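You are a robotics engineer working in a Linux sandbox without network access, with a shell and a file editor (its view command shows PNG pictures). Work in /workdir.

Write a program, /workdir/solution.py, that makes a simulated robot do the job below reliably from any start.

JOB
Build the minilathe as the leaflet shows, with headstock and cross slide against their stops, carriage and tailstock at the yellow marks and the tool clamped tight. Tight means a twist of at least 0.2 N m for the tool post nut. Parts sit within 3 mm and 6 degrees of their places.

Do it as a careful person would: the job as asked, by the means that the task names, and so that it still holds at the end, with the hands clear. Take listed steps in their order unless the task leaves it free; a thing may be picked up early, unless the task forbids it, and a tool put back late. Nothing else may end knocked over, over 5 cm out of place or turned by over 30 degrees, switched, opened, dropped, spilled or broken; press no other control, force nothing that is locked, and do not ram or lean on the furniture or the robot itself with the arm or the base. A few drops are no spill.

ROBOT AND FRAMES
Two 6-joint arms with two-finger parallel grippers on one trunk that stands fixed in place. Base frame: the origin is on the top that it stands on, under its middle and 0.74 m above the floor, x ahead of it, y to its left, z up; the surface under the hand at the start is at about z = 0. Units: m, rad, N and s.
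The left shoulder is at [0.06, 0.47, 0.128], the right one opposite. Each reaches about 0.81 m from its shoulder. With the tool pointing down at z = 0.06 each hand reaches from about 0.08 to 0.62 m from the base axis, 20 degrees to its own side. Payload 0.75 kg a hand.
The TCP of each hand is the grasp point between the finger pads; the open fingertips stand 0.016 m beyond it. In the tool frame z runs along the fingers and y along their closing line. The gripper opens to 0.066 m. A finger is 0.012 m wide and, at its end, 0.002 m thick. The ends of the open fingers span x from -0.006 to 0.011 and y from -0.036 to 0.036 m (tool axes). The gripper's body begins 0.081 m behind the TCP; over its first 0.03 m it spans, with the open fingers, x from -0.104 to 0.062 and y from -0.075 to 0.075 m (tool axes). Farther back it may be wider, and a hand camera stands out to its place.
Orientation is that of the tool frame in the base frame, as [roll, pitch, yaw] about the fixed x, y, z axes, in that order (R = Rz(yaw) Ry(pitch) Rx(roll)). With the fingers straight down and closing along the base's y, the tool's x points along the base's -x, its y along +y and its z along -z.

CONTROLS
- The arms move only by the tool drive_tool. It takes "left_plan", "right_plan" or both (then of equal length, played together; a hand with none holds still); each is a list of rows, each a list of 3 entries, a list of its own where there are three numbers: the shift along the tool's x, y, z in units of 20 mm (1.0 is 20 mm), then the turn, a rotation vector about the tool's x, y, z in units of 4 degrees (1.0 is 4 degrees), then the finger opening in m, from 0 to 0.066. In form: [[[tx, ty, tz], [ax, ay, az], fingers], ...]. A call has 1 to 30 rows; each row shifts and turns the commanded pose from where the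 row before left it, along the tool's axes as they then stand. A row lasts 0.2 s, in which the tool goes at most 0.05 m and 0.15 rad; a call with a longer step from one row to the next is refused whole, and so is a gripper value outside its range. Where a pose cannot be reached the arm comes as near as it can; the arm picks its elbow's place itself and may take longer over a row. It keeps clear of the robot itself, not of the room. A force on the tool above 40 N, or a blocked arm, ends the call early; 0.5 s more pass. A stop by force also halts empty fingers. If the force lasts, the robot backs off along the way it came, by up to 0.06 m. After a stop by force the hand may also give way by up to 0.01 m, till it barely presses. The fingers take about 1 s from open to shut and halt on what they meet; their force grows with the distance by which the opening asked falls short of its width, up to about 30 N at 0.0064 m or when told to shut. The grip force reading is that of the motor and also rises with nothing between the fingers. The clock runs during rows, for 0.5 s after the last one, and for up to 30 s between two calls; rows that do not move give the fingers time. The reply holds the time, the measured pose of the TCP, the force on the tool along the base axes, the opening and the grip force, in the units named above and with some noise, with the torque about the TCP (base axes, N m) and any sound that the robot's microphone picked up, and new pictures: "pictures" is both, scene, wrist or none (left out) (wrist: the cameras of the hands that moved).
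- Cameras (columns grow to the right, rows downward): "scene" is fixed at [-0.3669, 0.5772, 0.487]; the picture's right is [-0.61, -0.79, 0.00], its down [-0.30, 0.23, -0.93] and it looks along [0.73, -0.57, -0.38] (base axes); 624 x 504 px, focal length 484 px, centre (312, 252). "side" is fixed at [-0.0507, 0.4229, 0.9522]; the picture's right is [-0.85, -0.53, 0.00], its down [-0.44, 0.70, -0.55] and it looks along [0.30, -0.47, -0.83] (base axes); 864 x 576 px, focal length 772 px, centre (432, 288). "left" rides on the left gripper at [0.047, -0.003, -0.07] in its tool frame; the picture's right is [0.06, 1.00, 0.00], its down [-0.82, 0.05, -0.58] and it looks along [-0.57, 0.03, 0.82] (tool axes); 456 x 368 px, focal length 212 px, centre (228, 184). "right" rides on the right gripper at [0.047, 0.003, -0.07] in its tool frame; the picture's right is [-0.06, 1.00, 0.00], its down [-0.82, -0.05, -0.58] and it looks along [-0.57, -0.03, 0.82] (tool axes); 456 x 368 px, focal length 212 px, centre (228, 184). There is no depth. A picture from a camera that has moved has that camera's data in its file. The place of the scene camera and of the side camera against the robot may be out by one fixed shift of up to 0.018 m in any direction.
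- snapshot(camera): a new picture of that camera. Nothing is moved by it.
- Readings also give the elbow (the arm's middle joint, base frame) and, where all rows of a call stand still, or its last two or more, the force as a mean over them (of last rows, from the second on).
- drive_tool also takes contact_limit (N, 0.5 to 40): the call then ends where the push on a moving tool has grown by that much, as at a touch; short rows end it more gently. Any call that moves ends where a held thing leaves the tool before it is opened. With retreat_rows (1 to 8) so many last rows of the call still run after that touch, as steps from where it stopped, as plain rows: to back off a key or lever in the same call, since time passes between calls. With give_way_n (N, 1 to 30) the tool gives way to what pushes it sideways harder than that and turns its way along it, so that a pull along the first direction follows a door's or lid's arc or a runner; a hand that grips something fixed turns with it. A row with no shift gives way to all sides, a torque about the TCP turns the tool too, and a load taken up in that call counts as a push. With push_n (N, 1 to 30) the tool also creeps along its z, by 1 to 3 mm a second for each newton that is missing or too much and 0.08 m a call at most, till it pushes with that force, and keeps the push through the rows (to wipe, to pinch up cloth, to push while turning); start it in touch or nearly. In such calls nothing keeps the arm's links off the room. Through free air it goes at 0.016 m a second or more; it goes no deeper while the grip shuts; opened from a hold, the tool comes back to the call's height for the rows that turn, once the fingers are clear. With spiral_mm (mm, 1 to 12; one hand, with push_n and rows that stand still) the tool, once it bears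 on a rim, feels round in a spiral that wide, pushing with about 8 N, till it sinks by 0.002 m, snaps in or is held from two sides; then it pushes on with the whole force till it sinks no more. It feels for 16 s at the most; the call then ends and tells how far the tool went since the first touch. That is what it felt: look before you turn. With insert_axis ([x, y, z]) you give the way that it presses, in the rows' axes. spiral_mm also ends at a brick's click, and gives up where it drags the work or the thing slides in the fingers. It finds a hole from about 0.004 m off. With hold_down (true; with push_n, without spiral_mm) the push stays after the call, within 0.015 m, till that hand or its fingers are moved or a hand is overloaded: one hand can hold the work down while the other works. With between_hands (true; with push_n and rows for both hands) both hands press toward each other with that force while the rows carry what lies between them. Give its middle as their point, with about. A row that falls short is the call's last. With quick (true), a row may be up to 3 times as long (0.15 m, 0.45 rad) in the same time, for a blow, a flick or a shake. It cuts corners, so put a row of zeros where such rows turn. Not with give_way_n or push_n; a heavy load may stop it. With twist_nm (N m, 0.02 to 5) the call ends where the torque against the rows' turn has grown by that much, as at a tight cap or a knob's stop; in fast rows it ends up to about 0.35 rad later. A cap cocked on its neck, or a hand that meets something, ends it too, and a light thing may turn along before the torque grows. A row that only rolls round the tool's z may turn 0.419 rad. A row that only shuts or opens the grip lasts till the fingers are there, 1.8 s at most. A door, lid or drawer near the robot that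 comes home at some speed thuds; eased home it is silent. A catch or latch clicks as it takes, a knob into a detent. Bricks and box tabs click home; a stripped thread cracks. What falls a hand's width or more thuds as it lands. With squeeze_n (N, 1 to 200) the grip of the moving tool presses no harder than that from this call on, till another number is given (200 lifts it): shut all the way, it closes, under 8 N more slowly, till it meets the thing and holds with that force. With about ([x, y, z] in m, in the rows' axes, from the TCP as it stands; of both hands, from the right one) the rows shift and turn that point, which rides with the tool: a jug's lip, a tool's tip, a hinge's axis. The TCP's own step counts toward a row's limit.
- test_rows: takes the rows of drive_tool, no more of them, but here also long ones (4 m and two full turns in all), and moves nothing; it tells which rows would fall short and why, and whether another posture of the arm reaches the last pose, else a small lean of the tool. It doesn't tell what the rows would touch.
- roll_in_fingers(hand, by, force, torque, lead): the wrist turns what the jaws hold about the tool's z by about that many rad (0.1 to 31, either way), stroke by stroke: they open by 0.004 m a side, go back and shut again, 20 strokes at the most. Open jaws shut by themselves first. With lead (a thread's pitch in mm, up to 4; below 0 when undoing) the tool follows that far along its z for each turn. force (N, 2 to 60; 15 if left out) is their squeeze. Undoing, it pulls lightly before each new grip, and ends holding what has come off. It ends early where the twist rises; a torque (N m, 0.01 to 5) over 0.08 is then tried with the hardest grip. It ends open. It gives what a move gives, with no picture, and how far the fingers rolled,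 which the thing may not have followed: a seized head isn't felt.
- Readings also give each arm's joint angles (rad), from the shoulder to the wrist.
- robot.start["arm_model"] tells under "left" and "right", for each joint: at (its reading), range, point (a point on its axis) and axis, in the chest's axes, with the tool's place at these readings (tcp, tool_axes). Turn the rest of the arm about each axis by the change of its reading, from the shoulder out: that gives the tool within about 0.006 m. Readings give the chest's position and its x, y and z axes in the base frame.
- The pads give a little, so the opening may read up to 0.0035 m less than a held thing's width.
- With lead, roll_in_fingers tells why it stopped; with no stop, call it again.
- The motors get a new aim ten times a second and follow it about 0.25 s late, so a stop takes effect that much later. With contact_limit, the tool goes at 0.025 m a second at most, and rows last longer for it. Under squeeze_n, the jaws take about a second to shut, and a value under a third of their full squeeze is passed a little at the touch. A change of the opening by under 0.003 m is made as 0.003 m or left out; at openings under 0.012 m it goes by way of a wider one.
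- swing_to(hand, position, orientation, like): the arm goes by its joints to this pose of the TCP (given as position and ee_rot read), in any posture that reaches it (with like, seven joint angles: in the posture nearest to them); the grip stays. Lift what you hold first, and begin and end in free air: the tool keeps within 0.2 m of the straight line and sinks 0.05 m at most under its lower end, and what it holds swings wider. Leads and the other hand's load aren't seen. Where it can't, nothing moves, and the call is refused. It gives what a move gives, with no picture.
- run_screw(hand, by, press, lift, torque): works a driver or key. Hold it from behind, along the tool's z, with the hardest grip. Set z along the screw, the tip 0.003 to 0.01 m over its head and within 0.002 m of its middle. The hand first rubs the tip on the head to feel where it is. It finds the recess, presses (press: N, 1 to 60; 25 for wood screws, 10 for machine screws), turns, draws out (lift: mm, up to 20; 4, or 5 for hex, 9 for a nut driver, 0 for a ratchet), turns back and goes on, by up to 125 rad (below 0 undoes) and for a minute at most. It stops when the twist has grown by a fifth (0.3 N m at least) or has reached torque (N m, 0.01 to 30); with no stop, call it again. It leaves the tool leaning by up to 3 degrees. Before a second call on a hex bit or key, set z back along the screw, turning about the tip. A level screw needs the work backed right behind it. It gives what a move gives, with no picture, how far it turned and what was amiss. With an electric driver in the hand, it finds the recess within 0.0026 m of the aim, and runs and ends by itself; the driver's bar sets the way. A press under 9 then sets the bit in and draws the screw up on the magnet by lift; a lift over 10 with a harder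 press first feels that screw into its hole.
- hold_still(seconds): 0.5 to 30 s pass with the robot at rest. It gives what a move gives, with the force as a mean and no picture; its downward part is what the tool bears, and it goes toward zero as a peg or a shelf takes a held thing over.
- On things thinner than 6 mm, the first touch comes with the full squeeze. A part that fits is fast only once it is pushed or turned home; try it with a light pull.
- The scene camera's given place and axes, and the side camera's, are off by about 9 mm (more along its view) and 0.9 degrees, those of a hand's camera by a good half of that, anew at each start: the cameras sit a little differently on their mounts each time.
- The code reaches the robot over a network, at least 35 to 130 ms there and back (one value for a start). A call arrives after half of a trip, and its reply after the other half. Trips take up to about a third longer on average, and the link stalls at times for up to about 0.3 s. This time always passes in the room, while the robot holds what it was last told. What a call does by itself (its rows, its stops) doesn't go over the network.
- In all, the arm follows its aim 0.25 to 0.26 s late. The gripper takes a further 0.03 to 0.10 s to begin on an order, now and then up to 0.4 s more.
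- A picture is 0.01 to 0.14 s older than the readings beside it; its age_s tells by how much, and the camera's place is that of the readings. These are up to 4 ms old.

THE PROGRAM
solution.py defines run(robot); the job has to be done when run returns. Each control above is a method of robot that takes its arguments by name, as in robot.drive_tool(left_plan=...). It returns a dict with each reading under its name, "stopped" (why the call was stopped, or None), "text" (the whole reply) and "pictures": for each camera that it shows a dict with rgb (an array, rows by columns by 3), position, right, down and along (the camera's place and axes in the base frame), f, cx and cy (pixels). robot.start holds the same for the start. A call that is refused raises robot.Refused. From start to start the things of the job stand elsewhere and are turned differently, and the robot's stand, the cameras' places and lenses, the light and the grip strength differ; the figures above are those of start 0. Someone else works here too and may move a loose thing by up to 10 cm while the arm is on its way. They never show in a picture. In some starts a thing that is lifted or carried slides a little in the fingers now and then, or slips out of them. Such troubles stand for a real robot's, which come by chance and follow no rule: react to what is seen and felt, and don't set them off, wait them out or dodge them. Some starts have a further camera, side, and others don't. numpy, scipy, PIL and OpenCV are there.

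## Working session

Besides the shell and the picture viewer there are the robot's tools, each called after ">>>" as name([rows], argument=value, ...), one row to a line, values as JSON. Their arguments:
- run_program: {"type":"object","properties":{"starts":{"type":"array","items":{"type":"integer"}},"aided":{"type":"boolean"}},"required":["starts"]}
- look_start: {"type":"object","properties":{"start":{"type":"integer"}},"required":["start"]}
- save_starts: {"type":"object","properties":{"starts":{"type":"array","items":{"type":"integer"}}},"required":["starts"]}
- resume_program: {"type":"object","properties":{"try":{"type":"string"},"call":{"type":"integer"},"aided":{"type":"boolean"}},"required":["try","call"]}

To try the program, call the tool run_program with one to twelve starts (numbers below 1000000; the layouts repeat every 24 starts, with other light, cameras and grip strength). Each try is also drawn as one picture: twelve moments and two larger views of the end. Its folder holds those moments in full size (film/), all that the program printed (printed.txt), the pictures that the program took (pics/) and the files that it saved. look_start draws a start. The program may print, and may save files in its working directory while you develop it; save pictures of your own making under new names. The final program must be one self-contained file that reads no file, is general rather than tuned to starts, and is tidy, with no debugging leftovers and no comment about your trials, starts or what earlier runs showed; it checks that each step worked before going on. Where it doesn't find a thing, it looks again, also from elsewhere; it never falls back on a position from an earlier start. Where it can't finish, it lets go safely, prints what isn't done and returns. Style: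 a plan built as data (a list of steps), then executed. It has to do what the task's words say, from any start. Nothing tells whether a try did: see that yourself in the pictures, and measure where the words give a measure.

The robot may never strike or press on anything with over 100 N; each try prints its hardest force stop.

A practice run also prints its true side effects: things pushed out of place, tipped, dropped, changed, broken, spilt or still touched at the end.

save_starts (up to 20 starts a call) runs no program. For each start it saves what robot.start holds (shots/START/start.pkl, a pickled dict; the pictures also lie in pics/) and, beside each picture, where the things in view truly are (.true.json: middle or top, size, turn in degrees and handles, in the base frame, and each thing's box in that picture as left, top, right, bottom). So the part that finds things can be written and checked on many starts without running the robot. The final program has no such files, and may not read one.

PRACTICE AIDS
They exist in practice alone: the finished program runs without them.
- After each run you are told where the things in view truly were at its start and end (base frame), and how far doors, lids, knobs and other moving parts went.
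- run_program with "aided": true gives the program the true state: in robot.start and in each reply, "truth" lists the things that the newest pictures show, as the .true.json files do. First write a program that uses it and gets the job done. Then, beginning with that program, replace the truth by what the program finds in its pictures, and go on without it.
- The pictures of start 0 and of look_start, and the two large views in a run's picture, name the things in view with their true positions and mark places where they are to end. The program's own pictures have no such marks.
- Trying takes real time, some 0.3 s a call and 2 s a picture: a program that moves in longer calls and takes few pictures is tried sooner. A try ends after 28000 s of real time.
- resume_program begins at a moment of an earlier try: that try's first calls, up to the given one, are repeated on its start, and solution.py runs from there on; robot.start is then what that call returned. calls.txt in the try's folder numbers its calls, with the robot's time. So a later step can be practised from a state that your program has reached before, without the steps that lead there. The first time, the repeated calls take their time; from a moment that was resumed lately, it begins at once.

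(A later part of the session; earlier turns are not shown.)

```bash
cd /workdir && cat src/l_job.py
```

```text
from src.k_build import *  # dev


# ---------------------------------------------------------------- the job

# How near its seat a part has to be. Each correction widens that a little, up to a limit.
SLID_WITHIN, SEATED_WITHIN, WIDENING, PLACED_WITHIN, PLACED_ANGLE = 1.2, 1.8, 0.4, 2.4, 4 * DEG
NEARLY, CORRECTIONS, TRIES, MISSED, CONTRADICTED = 9, 4, 20, 20, -10
SETBACKS = Trouble, ArithmeticError, LookupError, ValueError


@contextmanager
def remembered(part, tool):
    """Notes the tool's pose on a part if trouble comes of it, so that the next try is made in another way."""
    try:
        yield
    except Trouble:
        part.failed_tries += (tool,)
        raise


class Builder(Hands):
    """Works through the plan, each time from how things are seen to stand."""

    def __init__(self, robot):
        super().__init__(robot)
        self.parts, self.corrections, self.moved = {}, dict.fromkeys(PLAN, 0), []

    def named(self, name):
        for thing in self.world.things:
            if thing.name == name:
                return thing
        raise Trouble(f"no {name} is to be seen")

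    def step_of(self, part):
        return max((step for step in PLAN if step.part == part.name), key=lambda step: self.parts.get(step) is part)

    def loose(self):
        return [thing for thing in self.world.things if thing.name in PINCHES and not thing.carrier]

    def part_for(self, step):
        """The thing that a step mounts; it's looked for again if it hasn't been found yet."""
        if step not in self.parts:
            free = [thing for thing in self.world.things if thing.name == step.part and thing not in self.parts.values()]
            free = free or self.find([step.part], self.survey(self.arms, RANDOM.uniform(-12, 4)))
            if not free:
                raise Trouble(f"no {step.part} is to be seen")
            self.parts[step] = min(free, key=lambda thing: norm(thing.middle - apply(self.named(step.onto).T, step.seat[:3, 3])))
            if step.has_entered(self.parts[step], self.named(step.onto)):
                self.settle(self.parts[step], self.parts[step].T)
        return self.parts[step]

    def is_mounted(self, step):
        return step in self.parts and isinstance(self.parts[step].carrier, Thing)

    def is_done(self, step):
        if not self.is_mounted(step):
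            return False
        part = self.parts[step]
        short, aside, angle = step.errors(part, part.carrier)
        within = min((SLID_WITHIN if step.slides else SEATED_WITHIN) + WIDENING * self.corrections[step], PLACED_WITHIN)
        return (-(within if step.kind == "mark" else 4) < short < within and norm(aside) < PLACED_WITHIN
                and angle < PLACED_ANGLE and (self.tight or step.kind != "screw"))

    def is_open(self, step):
        """Whether a step isn't done and something can still be done about it."""
        covered = any(other.covers == step.part and self.is_mounted(other) for other in PLAN)
        return not self.is_mounted(step) or not (self.is_done(step) or covered or self.corrections[step] >= CORRECTIONS)

    def is_within(self, step, distance):
        return self.is_mounted(step) and abs(step.errors(self.parts[step], self.parts[step].carrier)[0]) < distance

    def riding_steps(self, step):
        """The steps whose parts a step's part carries."""
        return [other for other in PLAN if other in self.parts and self.parts.get(step) in self.parts[other].chain[1:]]

    def gauge(self, part, pictures):
        """Puts a mounted part where along its way pictures bear it out best. Returns whether they don't speak against it."""
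        step, onto = mounting(part), part.carrier
        shorts = np.round(step.errors(part, onto)[0] / 2) * 2 + np.arange(-22, 23, 2)
        shorts = shorts[((shorts >= 0) | (step.kind == "mark")) & (shorts < step.depth)]
        return self.measure(part, [step.pose_at(part, onto, short) for short in shorts], pictures) > CONTRADICTED

    def inspect(self, steps, spots, distance):
        """Measures afresh, in views of some spots, how far some steps' parts are from their seats."""
        self.tag = "inspect"  # dev
        before = self.report(steps)  # dev
        parts = [self.parts[step] for step in steps]
        for step, part in zip(steps, parts):
            self.world.put(part, step.pose_at(part, part.carrier, step.errors(part, part.carrier)[0]), step.play, part.carrier)
        pictures = [picture for spot in spots for picture in self.views(spot, distance, 2)]
        amiss = [part for part in parts if not self.gauge(part, pictures)]
        self.note("  inspected", len(pictures), before, "\n             ->", self.report(steps), [t.name for t in amiss])  # dev
        if amiss:
            raise Lost(*amiss)

    def report(self, steps):  # dev
        return " ".join("%s %.1f/%.1f/%.1f" % (s.part[:5], e[0], norm(e[1]), e[2] / DEG) for s in steps if self.is_mounted(s) for e in [s.errors(self.parts[s], self.parts[s].carrier)])  # dev

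    def refit(self, thing, pictures):
        """Looks in pictures for a thing, and for what carries it, near their poses. Returns whether it's seen there."""
        if mounting(thing):
            return [self.gauge(link, pictures) for link in reversed(thing.chain[:-1])][-1]
        for picture in pictures:
            self.world.follow(picture, thing, 3, is_possible)
        if thing.name in PINCHES and len(pictures) > 2:
            turned, lead = other_way_round(thing, pictures, self.obstacles(thing))
            self.note("  way round", round(lead, 1))  # dev
            if lead > 2 * TELLTALE:
                self.world.put(thing, turned, LYING)
        borne = length = 0
        for picture in pictures:
            self.see(picture)
            borne, length = borne - self.doubt(thing), length + self.support.get(thing, (0, 0))[1]
        self.note("  refit", thing.name, round(borne), round(length))  # dev
        return borne > 0 and length > 30

    def find_again(self, thing):
        """Looks for a lost thing where it was, then round about, then on the whole table; it's kept clear of meanwhile."""
        spot, riders = thing.middle, [other for other in self.world.things if thing in other.chain]
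        self.tag = "find " + thing.name  # dev
        thing.missed = LOST
        pictures = self.views(spot, 40 + min(thing.shape.radius, 90), 3)
        for rider in riders:
            rider.missed = 0
        if self.refit(thing, pictures):
            return None if thing.carrier else self.settle(thing, thing.T)
        for rider in riders:
            rider.missed = LOST
        if thing.name in FIXTURES:
            search = Search(self.survey(self.arms), self.sighted())
            found = [find_fixture(search, thing.name, *(spot[:2, None] + (-140, 140)), 180).thing]
        else:
            pictures += self.views(spot, 190, 4)
            found = (pictures and self.find([thing.name], pictures, spot)
                     or self.find([thing.name], self.survey(self.arms, RANDOM.uniform(-12, 4))))
        if not found:
            raise Trouble(f"no {thing.name} is to be seen")
        self.world.things = [other for other in self.world.things if other not in found]
        self.settle(thing, found[0].T)
        for rider in riders:
            rider.missed = 0

    def settle(self, thing, T):
        """Enters a thing that has been found, as mounted if it's seen to be."""
        self.world.put(thing, T, LEVEL if thing.name in FIXTURES else LYING)
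        self.parts = {step: part for step, part in self.parts.items() if part is not thing}
        for step, onto in product(PLAN, self.world.things):
            if (step.part, step.onto) == (thing.name, onto.name) and step.has_entered(thing, onto):
                self.world.put(thing, T, step.play, onto)
                self.parts[step] = thing

    def places(self, step, part, onto):
        """Where a step's part can be taken, and where it's to be brought."""
        if step.has_entered(part, onto):
            return ([Place(part.T[None] @ twin, PICK_GAP, 0, "slot") for twin in symmetries(part.name)],
                    seat_places(step, onto, step.errors(part, onto)[0]))
        return pick_places(part), seat_places(step, onto)

    def choose(self, part, sources, targets):
        """The next move that brings a part toward one of the targets; without one, the part is let go."""
        move = self.plan(part, sources, targets)
        if not move:
            if isinstance(part.carrier, Arm):
                self.free_hand(part.carrier)
            raise Trouble(f"the {part.name} can't be reached")
        self.note(" plan", part.name, move.arm.name, "cost", round(move.cost, 1), move.target.kind, move.target.short, "w", round(move.grip.width), "askew" * bool(move.source.askew), "odd" * bool(move.grip.cost > 1.9), "tilt", *(round(np.degrees(np.arccos(np.clip(-(p.path[-1] @ move.grip.T)[2, 2], -1, 1)))) for p in (move.source, move.target)))  # dev
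        return move

    def pick_up(self, part, sources, targets):
        move = self.choose(part, sources, targets)
        with remembered(part, move.source.path[-1] @ move.grip.T):
            self.take(move, part)
            if move.source.kind != "slot":
                self.lift(move.arm)

    def set_aside(self, part, avoided):
        """Moves a loose part to a free place well away from the lathe and from some other things."""
        self.note(" ASIDE", part.name)  # dev
        self.moved.append(part)
        targets = rests(part, self.obstacles(part), RESTS[part.name][:1] + [part.T[2, :3]], avoided + [self.named("bed")])
        self.pick_up(part, pick_places(part), targets)
        move = self.choose(part, pick_places(part), targets)
        self.set_down(move.arm, move.target)

    def blocker(self, part, sources, targets):
        """A loose thing that lies in a part's way to its seat, or without which alone the hand would have room."""
        others = [thing for thing in self.loose() if thing is not part]
        for other in in_the_way(others, apply(targets[0].path, part_skin(part.shape)), 5):
            return other
        for places in (sources, targets):
            if not fitting(self.arms, places, grips(part.name), self.obstacles(part)):
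                for other in sorted(others, key=lambda thing: norm(thing.middle - places[0].path[-1, :3, 3]))[:3]:
                    if other not in self.moved and fitting(self.arms, places, grips(part.name), self.obstacles(part, other)):
                        return other
        return None

    def make_room(self):
        """Brings the bed one move nearer to where all seats are in reach, or moves a part that the lathe would hem in.

        Returns whether there was anything to do.
        """
        bed, loose = self.named("bed"), self.loose()
        fixed = self.obstacles(bed, *loose)
        found = not buildable(self.arms, bed.T, fixed) and plan_drag(self.arms, bed, fixed, loose)
        if found:
            move, blockers = found
            self.note(" DRAG", move.arm.name, len(move.target.path), move.target.path[-1][:2], [t.name for t in blockers])  # dev
            swept = [Thing(bed.name, bed.shape, T) for T in move.target.path]
            self.set_aside(blockers[0], swept) if blockers else self.drag(move, bed)
            return True
        for (step, _, built), part in product(rehearsal(bed.T), loose):
            if part.name == step.part:
                sources = [place for place in pick_places(part) if not place.askew]
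                now, then = (fitting(self.arms, sources, grips(part.name), things) for things in (self.obstacles(part), fixed + built))
                if now and not then and self.moved.count(part) < 2:
                    self.set_aside(part, [])
                    return True
        return False

    def advance(self, step):
        """Brings a step's part one move nearer to its seat; a sliding part is put right by a handle on it, if it has one."""
        part = self.part_for(step)
        if self.is_within(step, NEARLY):
            self.inspect([step], [part.middle], 45 + part.shape.radius)
            if self.is_done(step):
                return
            self.corrections[step] += 1
        step = next((other for other in self.riding_steps(step) if other.handle and step.slides), step)
        part, onto = self.parts[step], self.named(step.onto)
        if not isinstance(part.carrier, Arm):
            other = self.blocker(part, *self.places(step, part, onto))
            if other:
                return self.set_aside(other, [part])
            self.pick_up(part, *self.places(step, part, onto))
        move = self.choose(part, *self.places(step, part, onto))
        with remembered(part, move.target.path[-1] @ move.grip.T):
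            self.set_down(move.arm, move.target) if move.target.kind == "rest" else self.mount(move, step, onto)

    def free_hand(self, arm):
        """Lets go of the held part where it will stay: in its opening if it's far enough in, or else on the table."""
        part = self.held(arm)
        step = self.step_of(part)
        onto = self.named(step.onto)
        if step.has_entered(part, onto, step.hold):
            self.let_go(arm, part.T, step.play, onto)
        else:
            if step.has_entered(part, onto, -LINE_UP):
                self.withdraw(arm, step, onto)
            self.put_away(arm)

    def recover(self):
        """Finds again whatever has slipped in the fingers or out of them, or isn't where it was."""
        for arm in filter(self.held, self.arms):
            part = self.held(arm)
            self.set_fingers(arm, 0)
            if arm.width < 3:
                self.note("  DROPPED", part.name, part.middle)  # dev
                step, arm.load = self.step_of(part), 0
                fall = cast(self.obstacles(), part.middle, -Z[None])[0][0] - 12
                self.world.put(part, moved(part.T, -Z * fall * (not step.has_entered(part, self.named(step.onto)))), LYING)
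                part.missed = LOST
            elif part.missed > MISSED and not self.world.follow(self.picture, part, 3, is_possible):
                part.missed = LOST
                self.free_hand(arm)
                part.missed = LOST
            elif any(thing.missed == LOST for thing in self.obstacles()) or not self.may_go_on(self.step_of(part)):
                self.free_hand(arm)
        for _ in PLAN:
            lost = [thing for thing in self.world.things if thing.missed > MISSED]
            if not lost or any(map(self.held, self.arms)):
                break
            self.note("  MISSED", [(t.name, round(t.missed, 0)) for t in lost])  # dev
            self.find_again(min(lost, key=lambda thing: len(thing.chain)))

    def may_go_on(self, step):
        """Whether a step has its part and all steps before it have theirs mounted."""
        return step in self.parts and all(map(self.is_mounted, PLAN[:PLAN.index(step)]))

    def next_step(self):
        """The step whose part is in a hand, or else the first open one; parts that later steps may shove are put right last."""
        def can_wait(step):
            return step.slides and self.is_within(step, step.leeway) and bool(self.riding_steps(step))

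        held = [step for step, part in self.parts.items() if isinstance(part.carrier, Arm)]
        return next(iter(held + sorted(filter(self.is_open, PLAN), key=can_wait)), None)

    def prepare(self):
        """Makes room till there's nothing more to do."""
        for _ in range(12):
            try:
                self.recover()
                self.checkpoint(PLAN[0])  # dev
                if not self.make_room():
                    return
            except SETBACKS as error:
                print(f"making room: {error}")
                if not isinstance(error, Trouble): __import__("traceback").print_exc()  # dev

    def build(self):
        """Does the next step again and again, till a last look finds nothing open or one step has taken too many tries."""
        tries, last_look = dict.fromkeys(PLAN + [None], 0), None
        while max(tries.values()) < TRIES:
            step = self.next_step()
            try:
                self.recover()
                step = self.next_step()
                self.checkpoint(step or PLAN[-1])  # dev
                if step:
                    self.advance(step)
                elif last_look == len(self.grips_taken):
                    return
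                else:
                    last_look = len(self.grips_taken)
                    self.inspect(PLAN, apply(self.named("bed").T, [(x, 0, 80) for x in (-100, 0, 105)]), 110)
                tries[step] += 1
            except SETBACKS as error:
                print(f"{step.part if step else 'last look'}: {error}")
                if not isinstance(error, Trouble): __import__("traceback").print_exc()  # dev
                tries[step] += 2

    def finish(self):
        """Lets go of whatever is held and takes the hands clear."""
        self.deadline += TIME_TO_LET_GO
        for arm in self.arms * 2 if self.world else ():
            with suppress(*SETBACKS, OutOfTime):
                if self.held(arm):
                    self.free_hand(arm)
                if norm(arm.q - arm.parked) > 8 * DEG:
                    self.go(arm, arm.parked, look=False)


def run(robot):
    builder = Builder(robot)
    try:
        builder.explore()
        builder.prepare()
        builder.build()
    except (*SETBACKS, OutOfTime) as error:
        print(f"Giving up: {error}")
    builder.finish()
    left = [f"{step.part} on {step.onto}" for step in PLAN if not builder.is_done(step)]
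    print("Not done: " + ", ".join(left) if left else "The lathe is built.")
```

```bash
cd /workdir && cat src/k_build.py
```

```text
from src.j_rig import *  # dev


# ---------------------------------------------------------------- handling parts

HOVER, CAPTURE, BLOCKED, GREATEST_SHOVE, GREATEST_PULL, DRAG_LIFT = 0.4, 0.45, 4.5, 14, 22, 9
WRIST_TURN, WRIST_FRICTION, SNUG, TIGHT, FREE_TURNS = 160 * DEG, 0.06, 0.14, 0.2, 5.6
# The distances from a grip at which the hand stops for a look, and how far off it may be at each.
STAGES = ((STAND_OFF, 4), (20, 3), (6, 2.5), (0, 1))
WIGGLE = np.array([(np.cos(angle), np.sin(angle)) for angle in np.arange(7) * 60 * DEG] + [(0, 0)])
DISC = np.array([spot for spot in 4 * even_points(260) - 2 if norm(spot) < 2])


class Lost(Trouble):
    """Things aren't seen where they should be."""

    def __init__(self, *things):
        super().__init__(f"the {things[0].name} isn't where it was")
        for thing in things:
            thing.missed = LOST


class Hands(Rig):
    """Takes, carries, sets down and mounts parts, by short moves with a look after each."""

    def __init__(self, robot):
        super().__init__(robot)
        self.grips_taken, self.tight = [], False

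    def expect(self, *things):
        """Makes sure that the last picture doesn't speak against some things' poses; a held one may have slid."""
        for thing in things:
            held = isinstance(thing.carrier, Arm)
            if self.doubt(thing, 0.62) > 4 and held and self.world.follow(self.picture, thing, 3, is_possible):
                self.note("  slid", thing.name, self.s(thing))  # dev
                self.see(self.picture)
            if self.doubt(thing, 0.45) > 4:
                self.note("  lost", thing.name, self.s(thing))  # dev
                raise Lost(thing)

    def plan(self, part, sources, targets):
        """The next move that brings a part toward a target, or None. If it's held, its grip or the one meant is kept."""
        arm, holdings = part.carrier, [None]
        if isinstance(arm, Arm):
            holdings = [(arm, Grip(inv(part.T) @ arm.tool(), arm.width)), (arm, self.grips_taken[-1])]
        moves = (plan_move(self.arms, part, sources, targets, self.obstacles(part), self.picture, held) for held in holdings)
        return next(filter(None, moves), None)

    def reach_for(self, arm, part, grip, spare):
        """Goes to where the hand has a part before it, with room for each finger."""
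        self.open_to(arm, grip.width + 2 * spare)
        self.go(arm, arm.solve(part.T @ grip.T @ shift(0, 0, -STAND_OFF), slack=SLACK))
        self.expect(part)

    def take(self, move, part):
        """Goes to a part and grips it."""
        arm, source = move.arm, move.source
        self.world.put(part, source.askew.T if source.askew else source.path[-1], part.play, part.carrier)
        aimed = Grip(inv(part.T) @ source.path[-1] @ move.grip.T, move.grip.width)
        self.tag = "take " + part.name  # dev
        self.reach_for(arm, part, aimed, source.gap)
        self.note("  standoff", arm.name, gap(part.T @ aimed.T @ shift(0, 0, -STAND_OFF), arm.tool()) / six(1, 1), self.s(part))  # dev
        self.hand_over(arm, part, move.grip, self.close_in(arm, part, aimed))

    def close_in(self, arm, part, grip, stages=STAGES):
        """Brings the open fingers round a part, stage by stage, and shuts them. Returns their offset from the grip."""
        def offset(back=0):
            return gap(shift(0, 0, -back), inv(part.T @ grip.T) @ arm.tool())

        opening = arm.fingers
        try:
            for (back, within), _ in product(stages, range(3)):
                if norm(offset(back)[:3]) > within:
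                    self.stir(part, 0.1, handled=True)
                    self.shift_to(arm, part.T @ grip.T @ shift(0, 0, -back))
                    self.expect(part)
                if norm(offset(back)[:3]) > within + 3:
                    self.note("  off", back, offset(back) / six(1, 1))  # dev
                    raise Trouble(f"the fingers don't get round the {part.name}")
            self.set_fingers(arm, 0)
            self.note("  gripped", offset() / six(1, 1), self.s(part), "width", round(arm.width, 1), grip.width)  # dev
            if not -3.5 < arm.width - grip.width < 2:
                self.set_fingers(arm, opening)
                raise Lost(part)
        except Trouble:
            self.shift_to(arm, arm.tool() @ shift(0, 0, -STAND_OFF))
            raise
        return offset()

    def hand_over(self, arm, part, grip, offset):
        """Enters a part as held; the fingers have taken up some of their offset from the grip."""
        held = stepped(grip.T, offset * (1, 0, 1, 0, 1, 0))
        self.world.put(part, arm.tool() @ inv(held), play_in_hand(held), arm)
        self.grips_taken.append(grip)

    def drag(self, move, bed):
        """Grips the bed and draws it over the table, easing its weight and pulling the harder the more it lags.

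        The pads creep along it meanwhile, so each picture is searched for how far it has really come.
        """
        arm, pull, length = move.arm, GREATEST_PULL / 2, 4
        self.tag = "drag"  # dev
        self.reach_for(arm, bed, move.grip, PICK_GAP)
        self.close_in(arm, bed, move.grip)
        try:
            for _ in range(3 * len(move.target.path) + 6):
                start = apply(arm.tool(), FINGERTIP)
                at, _, height = apply(inv(bed.T), start)
                lefts = apply(move.target.path, at * X) - apply(bed.T, at * X)
                if norm(lefts[-1]) < 4 or abs(at) > 120 or height > 36:
                    break
                left = lefts[min(norm(lefts).argmin() + 1, len(lefts) - 1)]
                way, length = unit(left), min(norm(left), length)
                grip = moved(move.grip.T, (at, 0, height) - apply(move.grip.T, FINGERTIP))
                self.shift_to(arm, dragged(bed.T, at, length * way) @ grip, look=False, learn=0,
                              push=pull * way + DRAG_LIFT * Z, about=FINGERTIP)
                gain = (apply(arm.tool(), FINGERTIP) - start) * (1, 1, 0)
                self.world.put(bed, dragged(bed.T, at, gain), LEVEL)
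                self.look(arm)
                self.measure(bed, bed.T @ pose(np.outer(np.arange(-16, 17, 2), X)), [self.picture])
                self.note("    drag", length * way, gain, "pull", round(pull, 1), "at", round(at, 1), round(height, 1), "force", self.last["force"], bed.T[:2, 3], round(np.arctan2(bed.T[1, 0], bed.T[0, 0]) / DEG, 1), self.s(bed), round(arm.width, 1))  # dev
                self.expect(bed)
                pull = np.clip(pull + 3 - 4 * min(gain @ way / length, 1.5), 4, GREATEST_PULL)
                length = np.clip(gain @ way + 3, 4, DRAG_STRIDE)
        finally:
            self.drive(arm, [arm.q], look=False, learn=0)
            self.set_fingers(arm, OPEN)
            self.world.loosen(bed, 2)
            self.draw_back(arm, bed)
        self.measure(bed, bed.T @ pose(np.outer(np.arange(-60, 61, 2), X)), self.views(bed.middle, 170, 2))

    def carry(self, arm, T, **options):
        """Moves the held part straight to a nearby pose."""
        part = self.held(arm)
        self.shift_to(arm, T @ inv(arm.eye() @ part.local), **options)
        self.expect(part)

    def lift(self, arm):
        part = self.held(arm)
        start, arm.load, trim = part.T, WEIGHTS.get(part.name, 0.3), arm.trim
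        for height in (LIFT / 3, LIFT):
            self.world.loosen(part, 0.7)
            self.carry(arm, moved(start, height * Z), look=height == LIFT, learn=0.4 * (height == LIFT))
        self.note("  lifted", gap(moved(start, height * Z), part.T) / six(1, 1), self.s(part), "trim", (arm.trim - trim) / DEG)  # dev

    def bring(self, arm, T):
        """Takes the held part round the things to a pose."""
        part = self.held(arm)
        before = part.local  # dev
        self.world.loosen(part, 0.3)
        self.go(arm, arm.solve(T @ inv(arm.eye() @ part.local), slack=SLACK))
        self.expect(part)
        self.note("  brought", gap(T, part.T) / six(1, 1), self.s(part), "slip", gap(before, part.local) / six(1, 1))  # dev

    def let_go(self, arm, T, part_play, carrier=None):
        """Releases the held part, which is to stay at a pose, draws the hand back and sees that it has."""
        part, width = self.held(arm), arm.width
        arm.load = 0
        self.drive(arm, [arm.q], look=False, learn=0)
        self.world.put(part, T, part_play, carrier)
        postures = arm.solve(arm.tool() @ pose(np.outer((0, 0.3, 0.6, 1), -STAND_OFF * Z)), slack=SLACK)
        spares = [spare for spare in (8, 5) if arm_room(arm, postures, min(width + 2 * spare, OPEN), self.obstacles(part)).min() > 2]
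        self.set_fingers(arm, width + 2 * max(spares + [RELEASE_GAP]))
        self.draw_back(arm, part)

    def draw_back(self, arm, part):
        start = arm.tool()
        self.stir(part, 0.6, handled=True)
        for back in (12, STAND_OFF):
            self.shift_to(arm, start @ shift(0, 0, -back), look=back == STAND_OFF)
        self.expect(part)
        self.get_clear(arm)

    def set_down(self, arm, place):
        part, rest = self.held(arm), place.path[-1]
        self.tag = "set down " + part.name  # dev
        self.bring(arm, place.path[0])
        for height in (14, 5):
            self.carry(arm, moved(rest, height * Z))
        for _ in range(4):
            before = part.T[2, 3]
            self.carry(arm, moved(rest, (before - rest[2, 3] - 2.5) * Z), learn=0)
            if part.T[2, 3] > before - 1 or part.T[2, 3] < rest[2, 3] - 2:
                break
        self.note("  down", gap(rest, part.T) / six(1, 1))  # dev
        self.let_go(arm, part.T, LYING)
        self.note("  lies", gap(rest, part.T) / six(1, 1), self.s(part))  # dev

    def put_away(self, arm):
        """Sets the held part down wherever it will lie, as it's held."""
        part = self.held(arm)
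        for ups in (RESTS[part.name], [X, Y, Z, -X, -Y, -Z], [part.T[2, :3]]):
            move = self.plan(part, [Place(part.T[None], 0, kind="slot")], rests(part, self.obstacles(part), ups))
            if move:
                return self.set_down(arm, move.target)
        raise Trouble(f"there's no place for the {part.name}")

    def line_up(self, arm, step, onto):
        """Brings the held part along the step's approach to just before the opening."""
        def stage(short, share):
            return moved(step.pose_at(part, onto, step.depth + short), hover + share * onto.T[:3, :3] @ step.approach)

        part, hover = self.held(arm), HOVER * Z * step.slides
        for _ in range(3):
            if norm(gap(part.T, stage(LINE_UP, 1))[:3]) > (1.3 if step.approach[2] < LIFT else 3.3):
                self.carry(arm, stage(LINE_UP, 1))
                self.note("    top", gap(stage(LINE_UP, 1), part.T) / six(1, 1), self.s(part, onto))  # dev
        for short, share in [(LINE_UP, 0.35), (LINE_UP, 0)] + [(2, 0)] * 3:
            for _ in range(2):
                self.stir(onto, 0.1)
                self.carry(arm, stage(short, share))
                self.expect(onto)
                if norm(gap(part.T, stage(short, share))[:3]) < BLOCKED:
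                    break
            else:
                self.carry(arm, stage(LINE_UP, 1))
                raise Trouble(f"the {part.name} doesn't get before its opening")
            now, aside, angle = step.errors(part, onto)
            self.note("    line", round(now - step.depth, 1), aside - hover, round(angle / DEG, 1), self.s(part, onto))  # dev
            if short < LINE_UP and norm(aside - hover) < 0.7 and angle < 1 * DEG:
                break

    def push_in(self, arm, step, onto, end):
        """Moves the held part along its way till it's a distance short of its seat. Returns whether it got there.

        Each time that it's blocked before the opening, the opening is sought where it's then likeliest to be. Once it's
        in, it steers what it's mounted on back to its place.
        """
        part, stalls, origin = self.held(arm), 0, onto.T
        way = origin[:3, :3] @ step.way
        across = np.linalg.svd(way[None])[2][1:]
        bias = HOVER * Z * step.slides
        guesses, odds = bias + DISC @ across, np.exp(-norm(DISC) / 0.45)
        firm = step.backed and step.kind != "mark" and end == 0
        for _ in range(32):
            short = step.errors(part, onto)[0]
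            inside = step.depth - short
            home = way_home(onto) * (inside > 3 and end < step.depth)
            homing = max(home @ way - (0.4 if firm else 1), 0) * (end == 0)
            left = short - end + homing
            shoved = np.clip((onto.T - origin)[:3, 3] @ way - 1, 0, 1.5)
            leeway = 0.7 * min(stalls, 1) if step.backed else min(0.7 * stalls + shoved, 2.1)
            if abs(left) < (6 if end > 20 else 0.4 if firm else 0.7) + leeway:
                return True
            if stalls > (3 if inside > 2 else 8) or norm(gap(origin, onto.T)[:3]) > GREATEST_SHOVE:
                break
            longest = 2.5 if stalls else max(1.5 - inside, 1.5) if inside < 2 else min(1 + 2 * inside, 40)
            stride = np.clip(left + 0.8 * firm, -12, longest)
            aim = moved(step.pose_at(part, onto, short - stride), bias + np.clip(across @ home, -2, 2) @ across)
            tool, before = aim @ inv(arm.eye() @ part.local), apply(part.T, step.lead)
            self.stir(onto, 0.3)
            self.world.loosen(part, 0.15)
            if stalls:
                wiggle = 0.7 * WIGGLE @ across - 0.6 * np.outer(np.linspace(stride, 0, len(WIGGLE)), way)
                self.drive(arm, arm.solve(moved(tool, wiggle), slack=SLACK), learn=0,
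                           push=way * np.sign(stride) * min(stalls, 4) * step.backed, about=apply(inv(tool) @ part.T, step.lead))
            else:
                self.shift_to(arm, tool, learn=0)
            self.expect(part, onto)
            now, aside, angle = step.errors(part, onto)
            gain = (apply(part.T, step.lead) - before) @ way if (firm or homing) and now < 2 else short - now
            stalls = stalls + 1 if gain / stride < 0.3 and (now < step.depth + 1.5 or abs(stride) > 2.4) else 0
            if now < step.depth - 2:
                bias = np.clip(0.6 * bias + 0.4 * aside, -1.5, 1.5)
            elif stalls:
                odds = odds * (1 - 0.8 * np.exp(-0.5 * (norm(guesses - aside) / CAPTURE) ** 2))
                bias = guesses[(np.exp(-0.5 * (norm(guesses[:, None] - guesses) / CAPTURE) ** 2) @ odds).argmax()]
            self.note("    push", round(stride, 1), "->", round(now, 1), aside, round(angle / DEG, 1), stalls, "bias", bias, "onto", gap(origin, onto.T)[:3], self.s(part, onto))  # dev
        return False

    def withdraw(self, arm, step, onto):
        """Takes the held part back out into free air."""
        self.push_in(arm, step, onto, step.depth + LINE_UP)
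        self.carry(arm, moved(self.held(arm).T, onto.T[:3, :3] @ step.approach))

    def mount(self, move, step, onto):
        """Puts the held part onto its seat, or as far toward it as the move goes."""
        arm, part = move.arm, self.held(move.arm)
        self.tag = "mount " + part.name  # dev
        if not step.has_entered(part, onto):
            self.bring(arm, move.target.path[0])
            self.expect(onto)
            self.line_up(arm, step, onto)
        end = min(step.depth - 3.8, step.errors(part, onto)[0]) if step.kind == "screw" else move.target.short
        if not self.push_in(arm, step, onto, end) and not step.has_entered(part, onto, step.hold):
            self.withdraw(arm, step, onto)
            raise Trouble(f"the {part.name} doesn't go in")
        if step.kind == "screw" and not self.tight:
            self.screw(arm, step, onto)
        if step.handle:
            self.steer_home(arm, onto)
        self.let_go(arm, step.pose_at(part, onto, step.errors(part, onto)[0]), step.play, onto)
        now, aside, angle = step.errors(part, onto)  # dev
        self.note("  released", round(now, 1), aside, round(angle / DEG, 1), self.s(part), "home", way_home(onto))  # dev

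    def steer_home(self, arm, onto):
        """By the part that is held on them, draws the parts under it to their places, leading them the more they lag."""
        lead = np.zeros(3)
        for _ in range(4):
            if norm(way_home(onto)) > 0.9:
                self.stir(onto, 0.5)
                self.carry(arm, moved(self.held(arm).T, way_home(onto) + lead), learn=0)
                lead = np.clip(lead + way_home(onto), -3.5, 3.5)
                self.note("    steered", way_home(onto))  # dev

    def stroke(self, arm, free, snug):
        """Turns the held nut by an angle that is free, then bit by bit till it comes snug, or if it is, till the pads slip.

        The stroke also ends with the wrist's range or the grip. Returns the greatest twist.
        """
        twists, width = [0], arm.width
        with suppress(Trouble):
            for _ in range(9 if snug else 17):
                angle = min(5 * DEG if snug else max(free, 20 * DEG), WRIST_TURN - arm.q[5])
                if angle < 3 * DEG or arm.width < width - 2 or twists[-1] > (2 * TIGHT if snug else SNUG):
                    break
                self.roll(arm, angle, look=False)
                twists, free = twists + [arm.twist], free - angle
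                if max(twists) > TIGHT and twists[-1] < max(twists) - 0.12:
                    break
        self.note("   stroke", "snug" * bool(snug), round(arm.q[5] / DEG), np.array(twists[1:]), round(width, 1), round(arm.width, 1))  # dev
        return max(twists)

    def grip_afresh(self, arm, step, onto, snug):
        """Lets go of the nut, turns the wrist back and grips the nut again: on the wrist's axis, or if snug, mid-pad."""
        nut = self.held(arm)
        grip = min(grips(nut.name), key=lambda grip: grip.T[2, 2] + grip.cost)
        grip = Grip(grip.T @ shift(-PAD_MIDDLE * snug), grip.width)
        self.world.put(nut, step.pose_at(nut, onto, step.errors(nut, onto)[0]), step.play, onto)
        self.set_fingers(arm, grip.width + 3 * PICK_GAP)
        self.stir(nut, 0.6, handled=True)
        self.roll(arm, (min(arm.q[5], WRIST_TURN - 55 * DEG) if snug else -WRIST_TURN) - arm.q[5])
        turned = Thing(nut.name, nut.shape, arm.tool() @ inv(grip.T))
        self.world.put(nut, step.pose_at(turned, onto, step.errors(nut, onto)[0]), step.play, onto)
        self.note("    short", round(step.errors(nut, onto)[0], 1), "hand", gap(nut.T @ grip.T, arm.tool())[:3], "home", way_home(onto)[:2], self.s(nut, onto))  # dev
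        self.hand_over(arm, nut, grip, self.close_in(arm, nut, grip, STAGES[-1:]))

    def screw(self, arm, step, onto):
        """Turns the held nut down, stroke by stroke, till the twist shows it tight with something to spare."""
        arm.load, snug, twists = 0, False, np.zeros(0)
        free = 360 * DEG * min(step.errors(self.held(arm), onto)[0] - 2, FREE_TURNS)
        for _ in range(18):
            self.checkpoint(step)  # dev
            start = arm.q[5]
            twists = np.r_[twists, self.stroke(arm, free, snug)]
            free, snug = free - (arm.q[5] - start), bool(twists[-1] > SNUG or twists.max() > TIGHT)
            net = twists - WRIST_FRICTION
            self.tight = net.max() > TIGHT
            self.grip_afresh(arm, step, onto, snug)
            if net.max() > 1.6 * TIGHT or (net > 1.2 * TIGHT).sum() > 1 or (twists > SNUG).sum() > 5:
                break
            if norm(way_home(onto)) > 4:
                self.steer_home(arm, onto)
```

View /workdir/runs/033_start1014/film.png

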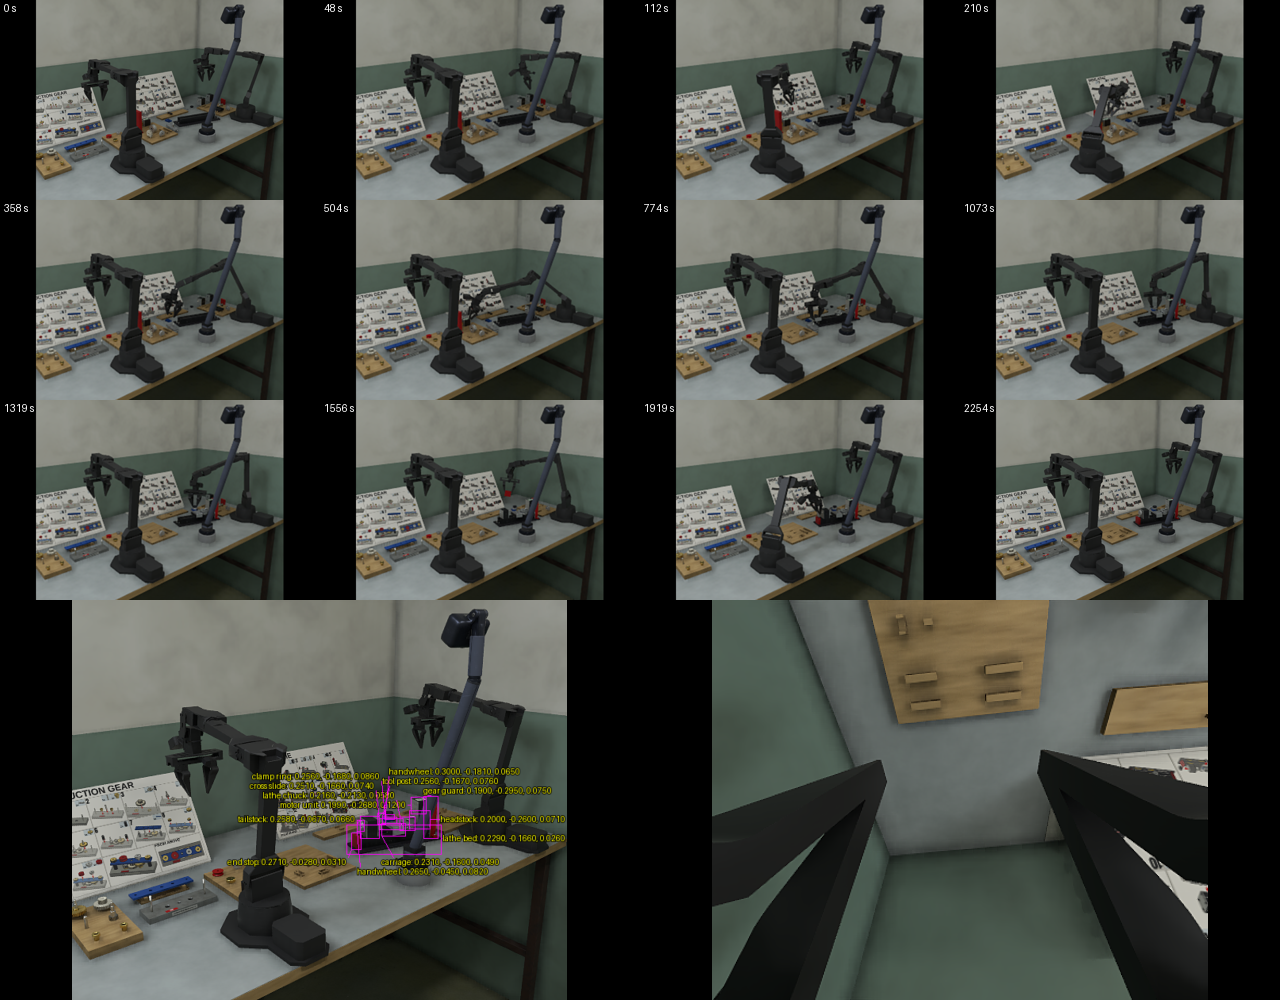

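```bash
cd /workdir && cat src/d_arm.py; python3 lv.py 033_start1014 397 400 403 407 421 430 -S 1 -c 3
```

```text
from src.a_geo import *  # dev


# ---------------------------------------------------------------- one arm

UPPER_ARM, FOREARM, WRIST_TO_TCP = np.array([59.55, 0, 300]), 300.0, 200.0
# The part of each joint's range that is used: elbow up, and clear of the stretched elbow and wrist.
JOINT_LOW = np.array([-75, -75, 24, -135, 8, -173]) * DEG
JOINT_HIGH = np.array([75, 68, 165, 135, 124, 173]) * DEG
OUTWARD_WAIST, SLACK = 63 * DEG, 1.6 * DEG
FLANGE = turn(Y, 90)[:3, :3]
OPEN = 66.0
FINGERTIP = np.array([3.0, 0, 16])
# How far an aim has to lead each joint to overcome its friction; how that grows, and how the joint sags, per N m of the
# arm's own weight; and how far the joint gives per N mm of load.
DEAD_BAND = np.array([0.14, 0.19, 0.33, 0.07, 0.07, 0.2]) * DEG
BAND_GROWTH = np.array([0, 0.082, 0, 0, 0, 0]) * DEG
SAG = np.array([0, 0.14, 0.16, 0.7, 0.5, 0]) * DEG
GIVE = DEG / np.array([1800, 4500, 4300, 440, 700, 200])
# Spread of an arm's errors: joint zeros, camera mount, place and lean of the foot, flex under its own weight, and a
# rest in each joint that changes with the posture.
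POSTURE_SPREAD = np.array([0.05, 0.05, 0.05, 0.1, 0.1, 0.1]) * DEG
CALIBRATION_SPREAD = np.r_[np.array([1, 0.4, 0.4, 2.5, 2.5, 2.5]) * DEG, six((0.4, 0.3, 0.7), 0.4), six((4, 4, 1.5), 0.3)[:5],
                           np.full(3, 0.15 * DEG), POSTURE_SPREAD]


class Arm:
    """Kinematics, calibration and present state of one arm. Joint angles are as the right arm counts them."""

    def __init__(self, name, start):
        self.name = name
        self.side = side = 1 if name == "left" else -1
        self.shoulder = (np.array(start["arm_model"][name]["point"][1]) + start["chest position"]) * 1000
        self.signs = np.array([-side, 1, 1, -side, 1, -side])
        along = unit(np.array([-0.573, 0.034 * side, 0.819]))
        right = unit(np.cross([-0.817, 0.049 * side, -0.574], along))
        self.mount = pose((47.3, -2.8 * side, -70), np.c_[right, np.cross(along, right), along])
        self.calibration = np.zeros(len(CALIBRATION_SPREAD))
        self.read(start)
        self.aim, self.trim, self.anchored, self.fingers, self.load, self.stops = self.q, np.zeros(6), False, OPEN, 0, 0
        self.parked = self.station(0, 300, 0, 0, 480)

    def frames(self, q):
        """Tool pose as the motors tell it, with a point on each joint's axis and the axes."""
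        R = rot(q[..., None] * np.array([Z, Y, Y, X, Y, X]) - np.outer(np.arange(6) == 2, Y * np.pi / 2))
        for joint in range(1, 6):
            R[..., joint, :, :] = R[..., joint - 1, :, :] @ R[..., joint, :, :]
        elbow = self.shoulder + R[..., 1, :, :] @ UPPER_ARM
        wrist = elbow + R[..., 2, :, 0] * FOREARM
        points = np.stack(np.broadcast_arrays(self.shoulder, self.shoulder, elbow, wrist, wrist, wrist), -2)
        axes = transposed(R)[..., np.arange(6), (2, 1, 1, 0, 1, 0), :]
        return pose(wrist + WRIST_TO_TCP * R[..., 5, :, 0], R[..., 5, :, :] @ FLANGE), points, axes

    def jacobian(self, q, about=(0, 0, 0)):
        """How a point given in the tool's frame shifts, and the tool turns, with each joint."""
        T, points, axes = self.frames(q)
        return transposed(np.concatenate([np.cross(axes, apply(T, about)[..., None, :] - points), axes], -1))

    def weight_torque(self, q):
        """Torque of the arm's own weight on each joint, N m."""
        T, points, axes = self.frames(q)
        shoulder, elbow, wrist = np.moveaxis(points[..., 1:4, :], -2, 0)
        centres = np.stack([0.3 * shoulder + 0.7 * elbow, (elbow + wrist) / 2, apply(T, (-10, 0, -110))], -2)
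        levers = (centres[..., None, :, :] - points[..., None, :]) / 1000
        torques = 7.7 * (levers[..., 0] * axes[..., 1:2] - levers[..., 1] * axes[..., :1])
        return (torques * (np.arange(6)[:, None] <= (1, 2, 5))).sum(-1)

    def errors(self, q, calibration):
        """What has to be added to the joint readings, and the pose that takes the told foot to the true one."""
        c, zero = calibration, 0 * calibration[..., :1]
        flex = np.concatenate([zero, zero, c[..., 17:20], zero], -1) * self.weight_torque(q)
        foot = nudge(pose(self.shoulder), np.concatenate([c[..., 12:17], zero], -1)) @ pose(-self.shoulder)
        return c[..., :6] + c[..., 20:] + flex, foot

    def tool(self, q=None, calibration=None):
        """True pose of the tool."""
        q = self.q if q is None else q
        offsets, foot = self.errors(q, self.calibration if calibration is None else calibration)
        return foot @ self.frames(q + offsets)[0]

    def eye(self, calibration=None):
        """True pose of the hand camera in the tool's frame."""
        error = (self.calibration if calibration is None else calibration)[..., 6:12]
        return nudge(pose(FINGERTIP), error) @ pose(-FINGERTIP) @ self.mount

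    def camera(self, q=None, calibration=None):
        return self.tool(q, calibration) @ self.eye(calibration)

    @property
    def T(self):
        """What the hand holds is placed against its camera."""
        return self.camera()

    def solve(self, T, exact=True, slack=0.0):
        """Joint readings at which the tool is truly at T; not a number where they pass their limits by over a slack."""
        T = inv(self.errors(self.q, self.calibration)[1]) @ T
        x, y, z = np.moveaxis(T[..., :3, 3] - WRIST_TO_TCP * T[..., :3, 2] - self.shoulder, -1, 0)
        out, upper, kink = np.hypot(x, y), norm(UPPER_ARM), np.arctan2(UPPER_ARM[0], UPPER_ARM[2])
        reach, waist = np.clip(np.hypot(out, z), 20, upper + FOREARM - 0.1), np.arctan2(y, x)
        shoulder = np.arctan2(out, z) - kink - np.arccos((upper ** 2 + reach ** 2 - FOREARM ** 2) / (2 * upper * reach))
        elbow = np.pi + kink - np.arccos((upper ** 2 + FOREARM ** 2 - reach ** 2) / (2 * upper * FOREARM))
        forearm = rot(Z * waist[..., None]) @ rot(Y * (shoulder + elbow - np.pi / 2)[..., None])
        M = transposed(forearm) @ T[..., :3, :3] @ FLANGE.T
        q = np.stack([waist, shoulder, elbow, np.arctan2(M[..., 1, 0], -M[..., 2, 0]),
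                      np.arccos(np.clip(M[..., 0, 0], -1, 1)), np.arctan2(M[..., 0, 1], M[..., 0, 2])], -1)
        q = q - self.errors(q if exact else self.q, self.calibration)[0]
        within = ((q > JOINT_LOW - slack) & (q < JOINT_HIGH + slack)).all(-1) & (self.side * q[..., 0] < OUTWARD_WAIST + slack)
        return np.where(within[..., None], q, np.nan)

    def station(self, waist, reach, roll, tilt=15, height=415):
        """A posture with the wrist at a reach and height, turned toward the other arm by the waist, and the tool down."""
        return self.solve(shift(*self.shoulder[:2]) @ turn(Z, -self.side * waist) @ shift(reach, 0, height) @ turn(Z, roll)
                          @ turn(Y, 180 + tilt) @ shift(0, 0, WRIST_TO_TCP))

    def read(self, reply):
        """Takes the readings of a reply; the fine position reading sharpens the coarse joint angles."""
        name = self.name
        q = np.array(reply[name + "_joint angles"])[[0, 1, 3, 4, 5, 6]] * self.signs
        told = pose(np.array(reply[name + "_position"]) * 1000, Rotation.from_euler("xyz", reply[name + "_ee_rot"]).as_matrix())
        weights = 1 / six(0.07, 0.06)
        J = self.jacobian(q) * weights[:, None]
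        self.q = q + np.linalg.solve(J.T @ J + np.eye(6) / 0.0006 ** 2, J.T @ (gap(self.frames(q)[0], told) * weights))
        self.width, self.twist = reply[name + "_gripper_width"] * 1000, -told[:3, 2] @ reply[name + "_moment"]

    def aims(self, postures, push=(0, 0, 0), about=(0, 0, 0)):
        """The aims that take the joints through postures against their friction, pushing with a point of the tool."""
        change = np.diff(postures, axis=0, prepend=[self.q])
        lead = np.sign(change) * (np.abs(change) > 0.02 * DEG)
        loads = np.asarray(push) @ self.jacobian(postures, about)[:, :3] + self.load * self.jacobian(postures, FINGERTIP)[:, 2]
        weight = self.weight_torque(postures)
        return postures - SAG * weight - self.trim + (DEAD_BAND + BAND_GROWTH * np.abs(weight)) * lead + GIVE * loads, lead[-1]

    def rows(self, aims):
        """Rows that lead the commanded pose through joint aims, and the aim that each row ends at."""
        path = [self.aim]
        for aim in aims:
            count = excess = 1
            while excess >= 1:
                count = int(np.ceil(count * excess))
                part = np.linspace(path[-1], aim, count + 1)
                poses = self.frames(part)[0]
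                steps = gap(poses[:-1], poses[1:])
                excess = max(norm(steps[:, :3]).max() / 42, norm(steps[:, 3:]).max() / 0.14)
            path += list(part[1:])
        poses = self.frames(np.array(path))[0]
        steps = inv(poses[:-1]) @ poses[1:]
        return [[(s[:3, 3] / 20).tolist(), (rotvec(s) / (4 * DEG)).tolist(), self.fingers / 1000] for s in steps], path[1:]
```

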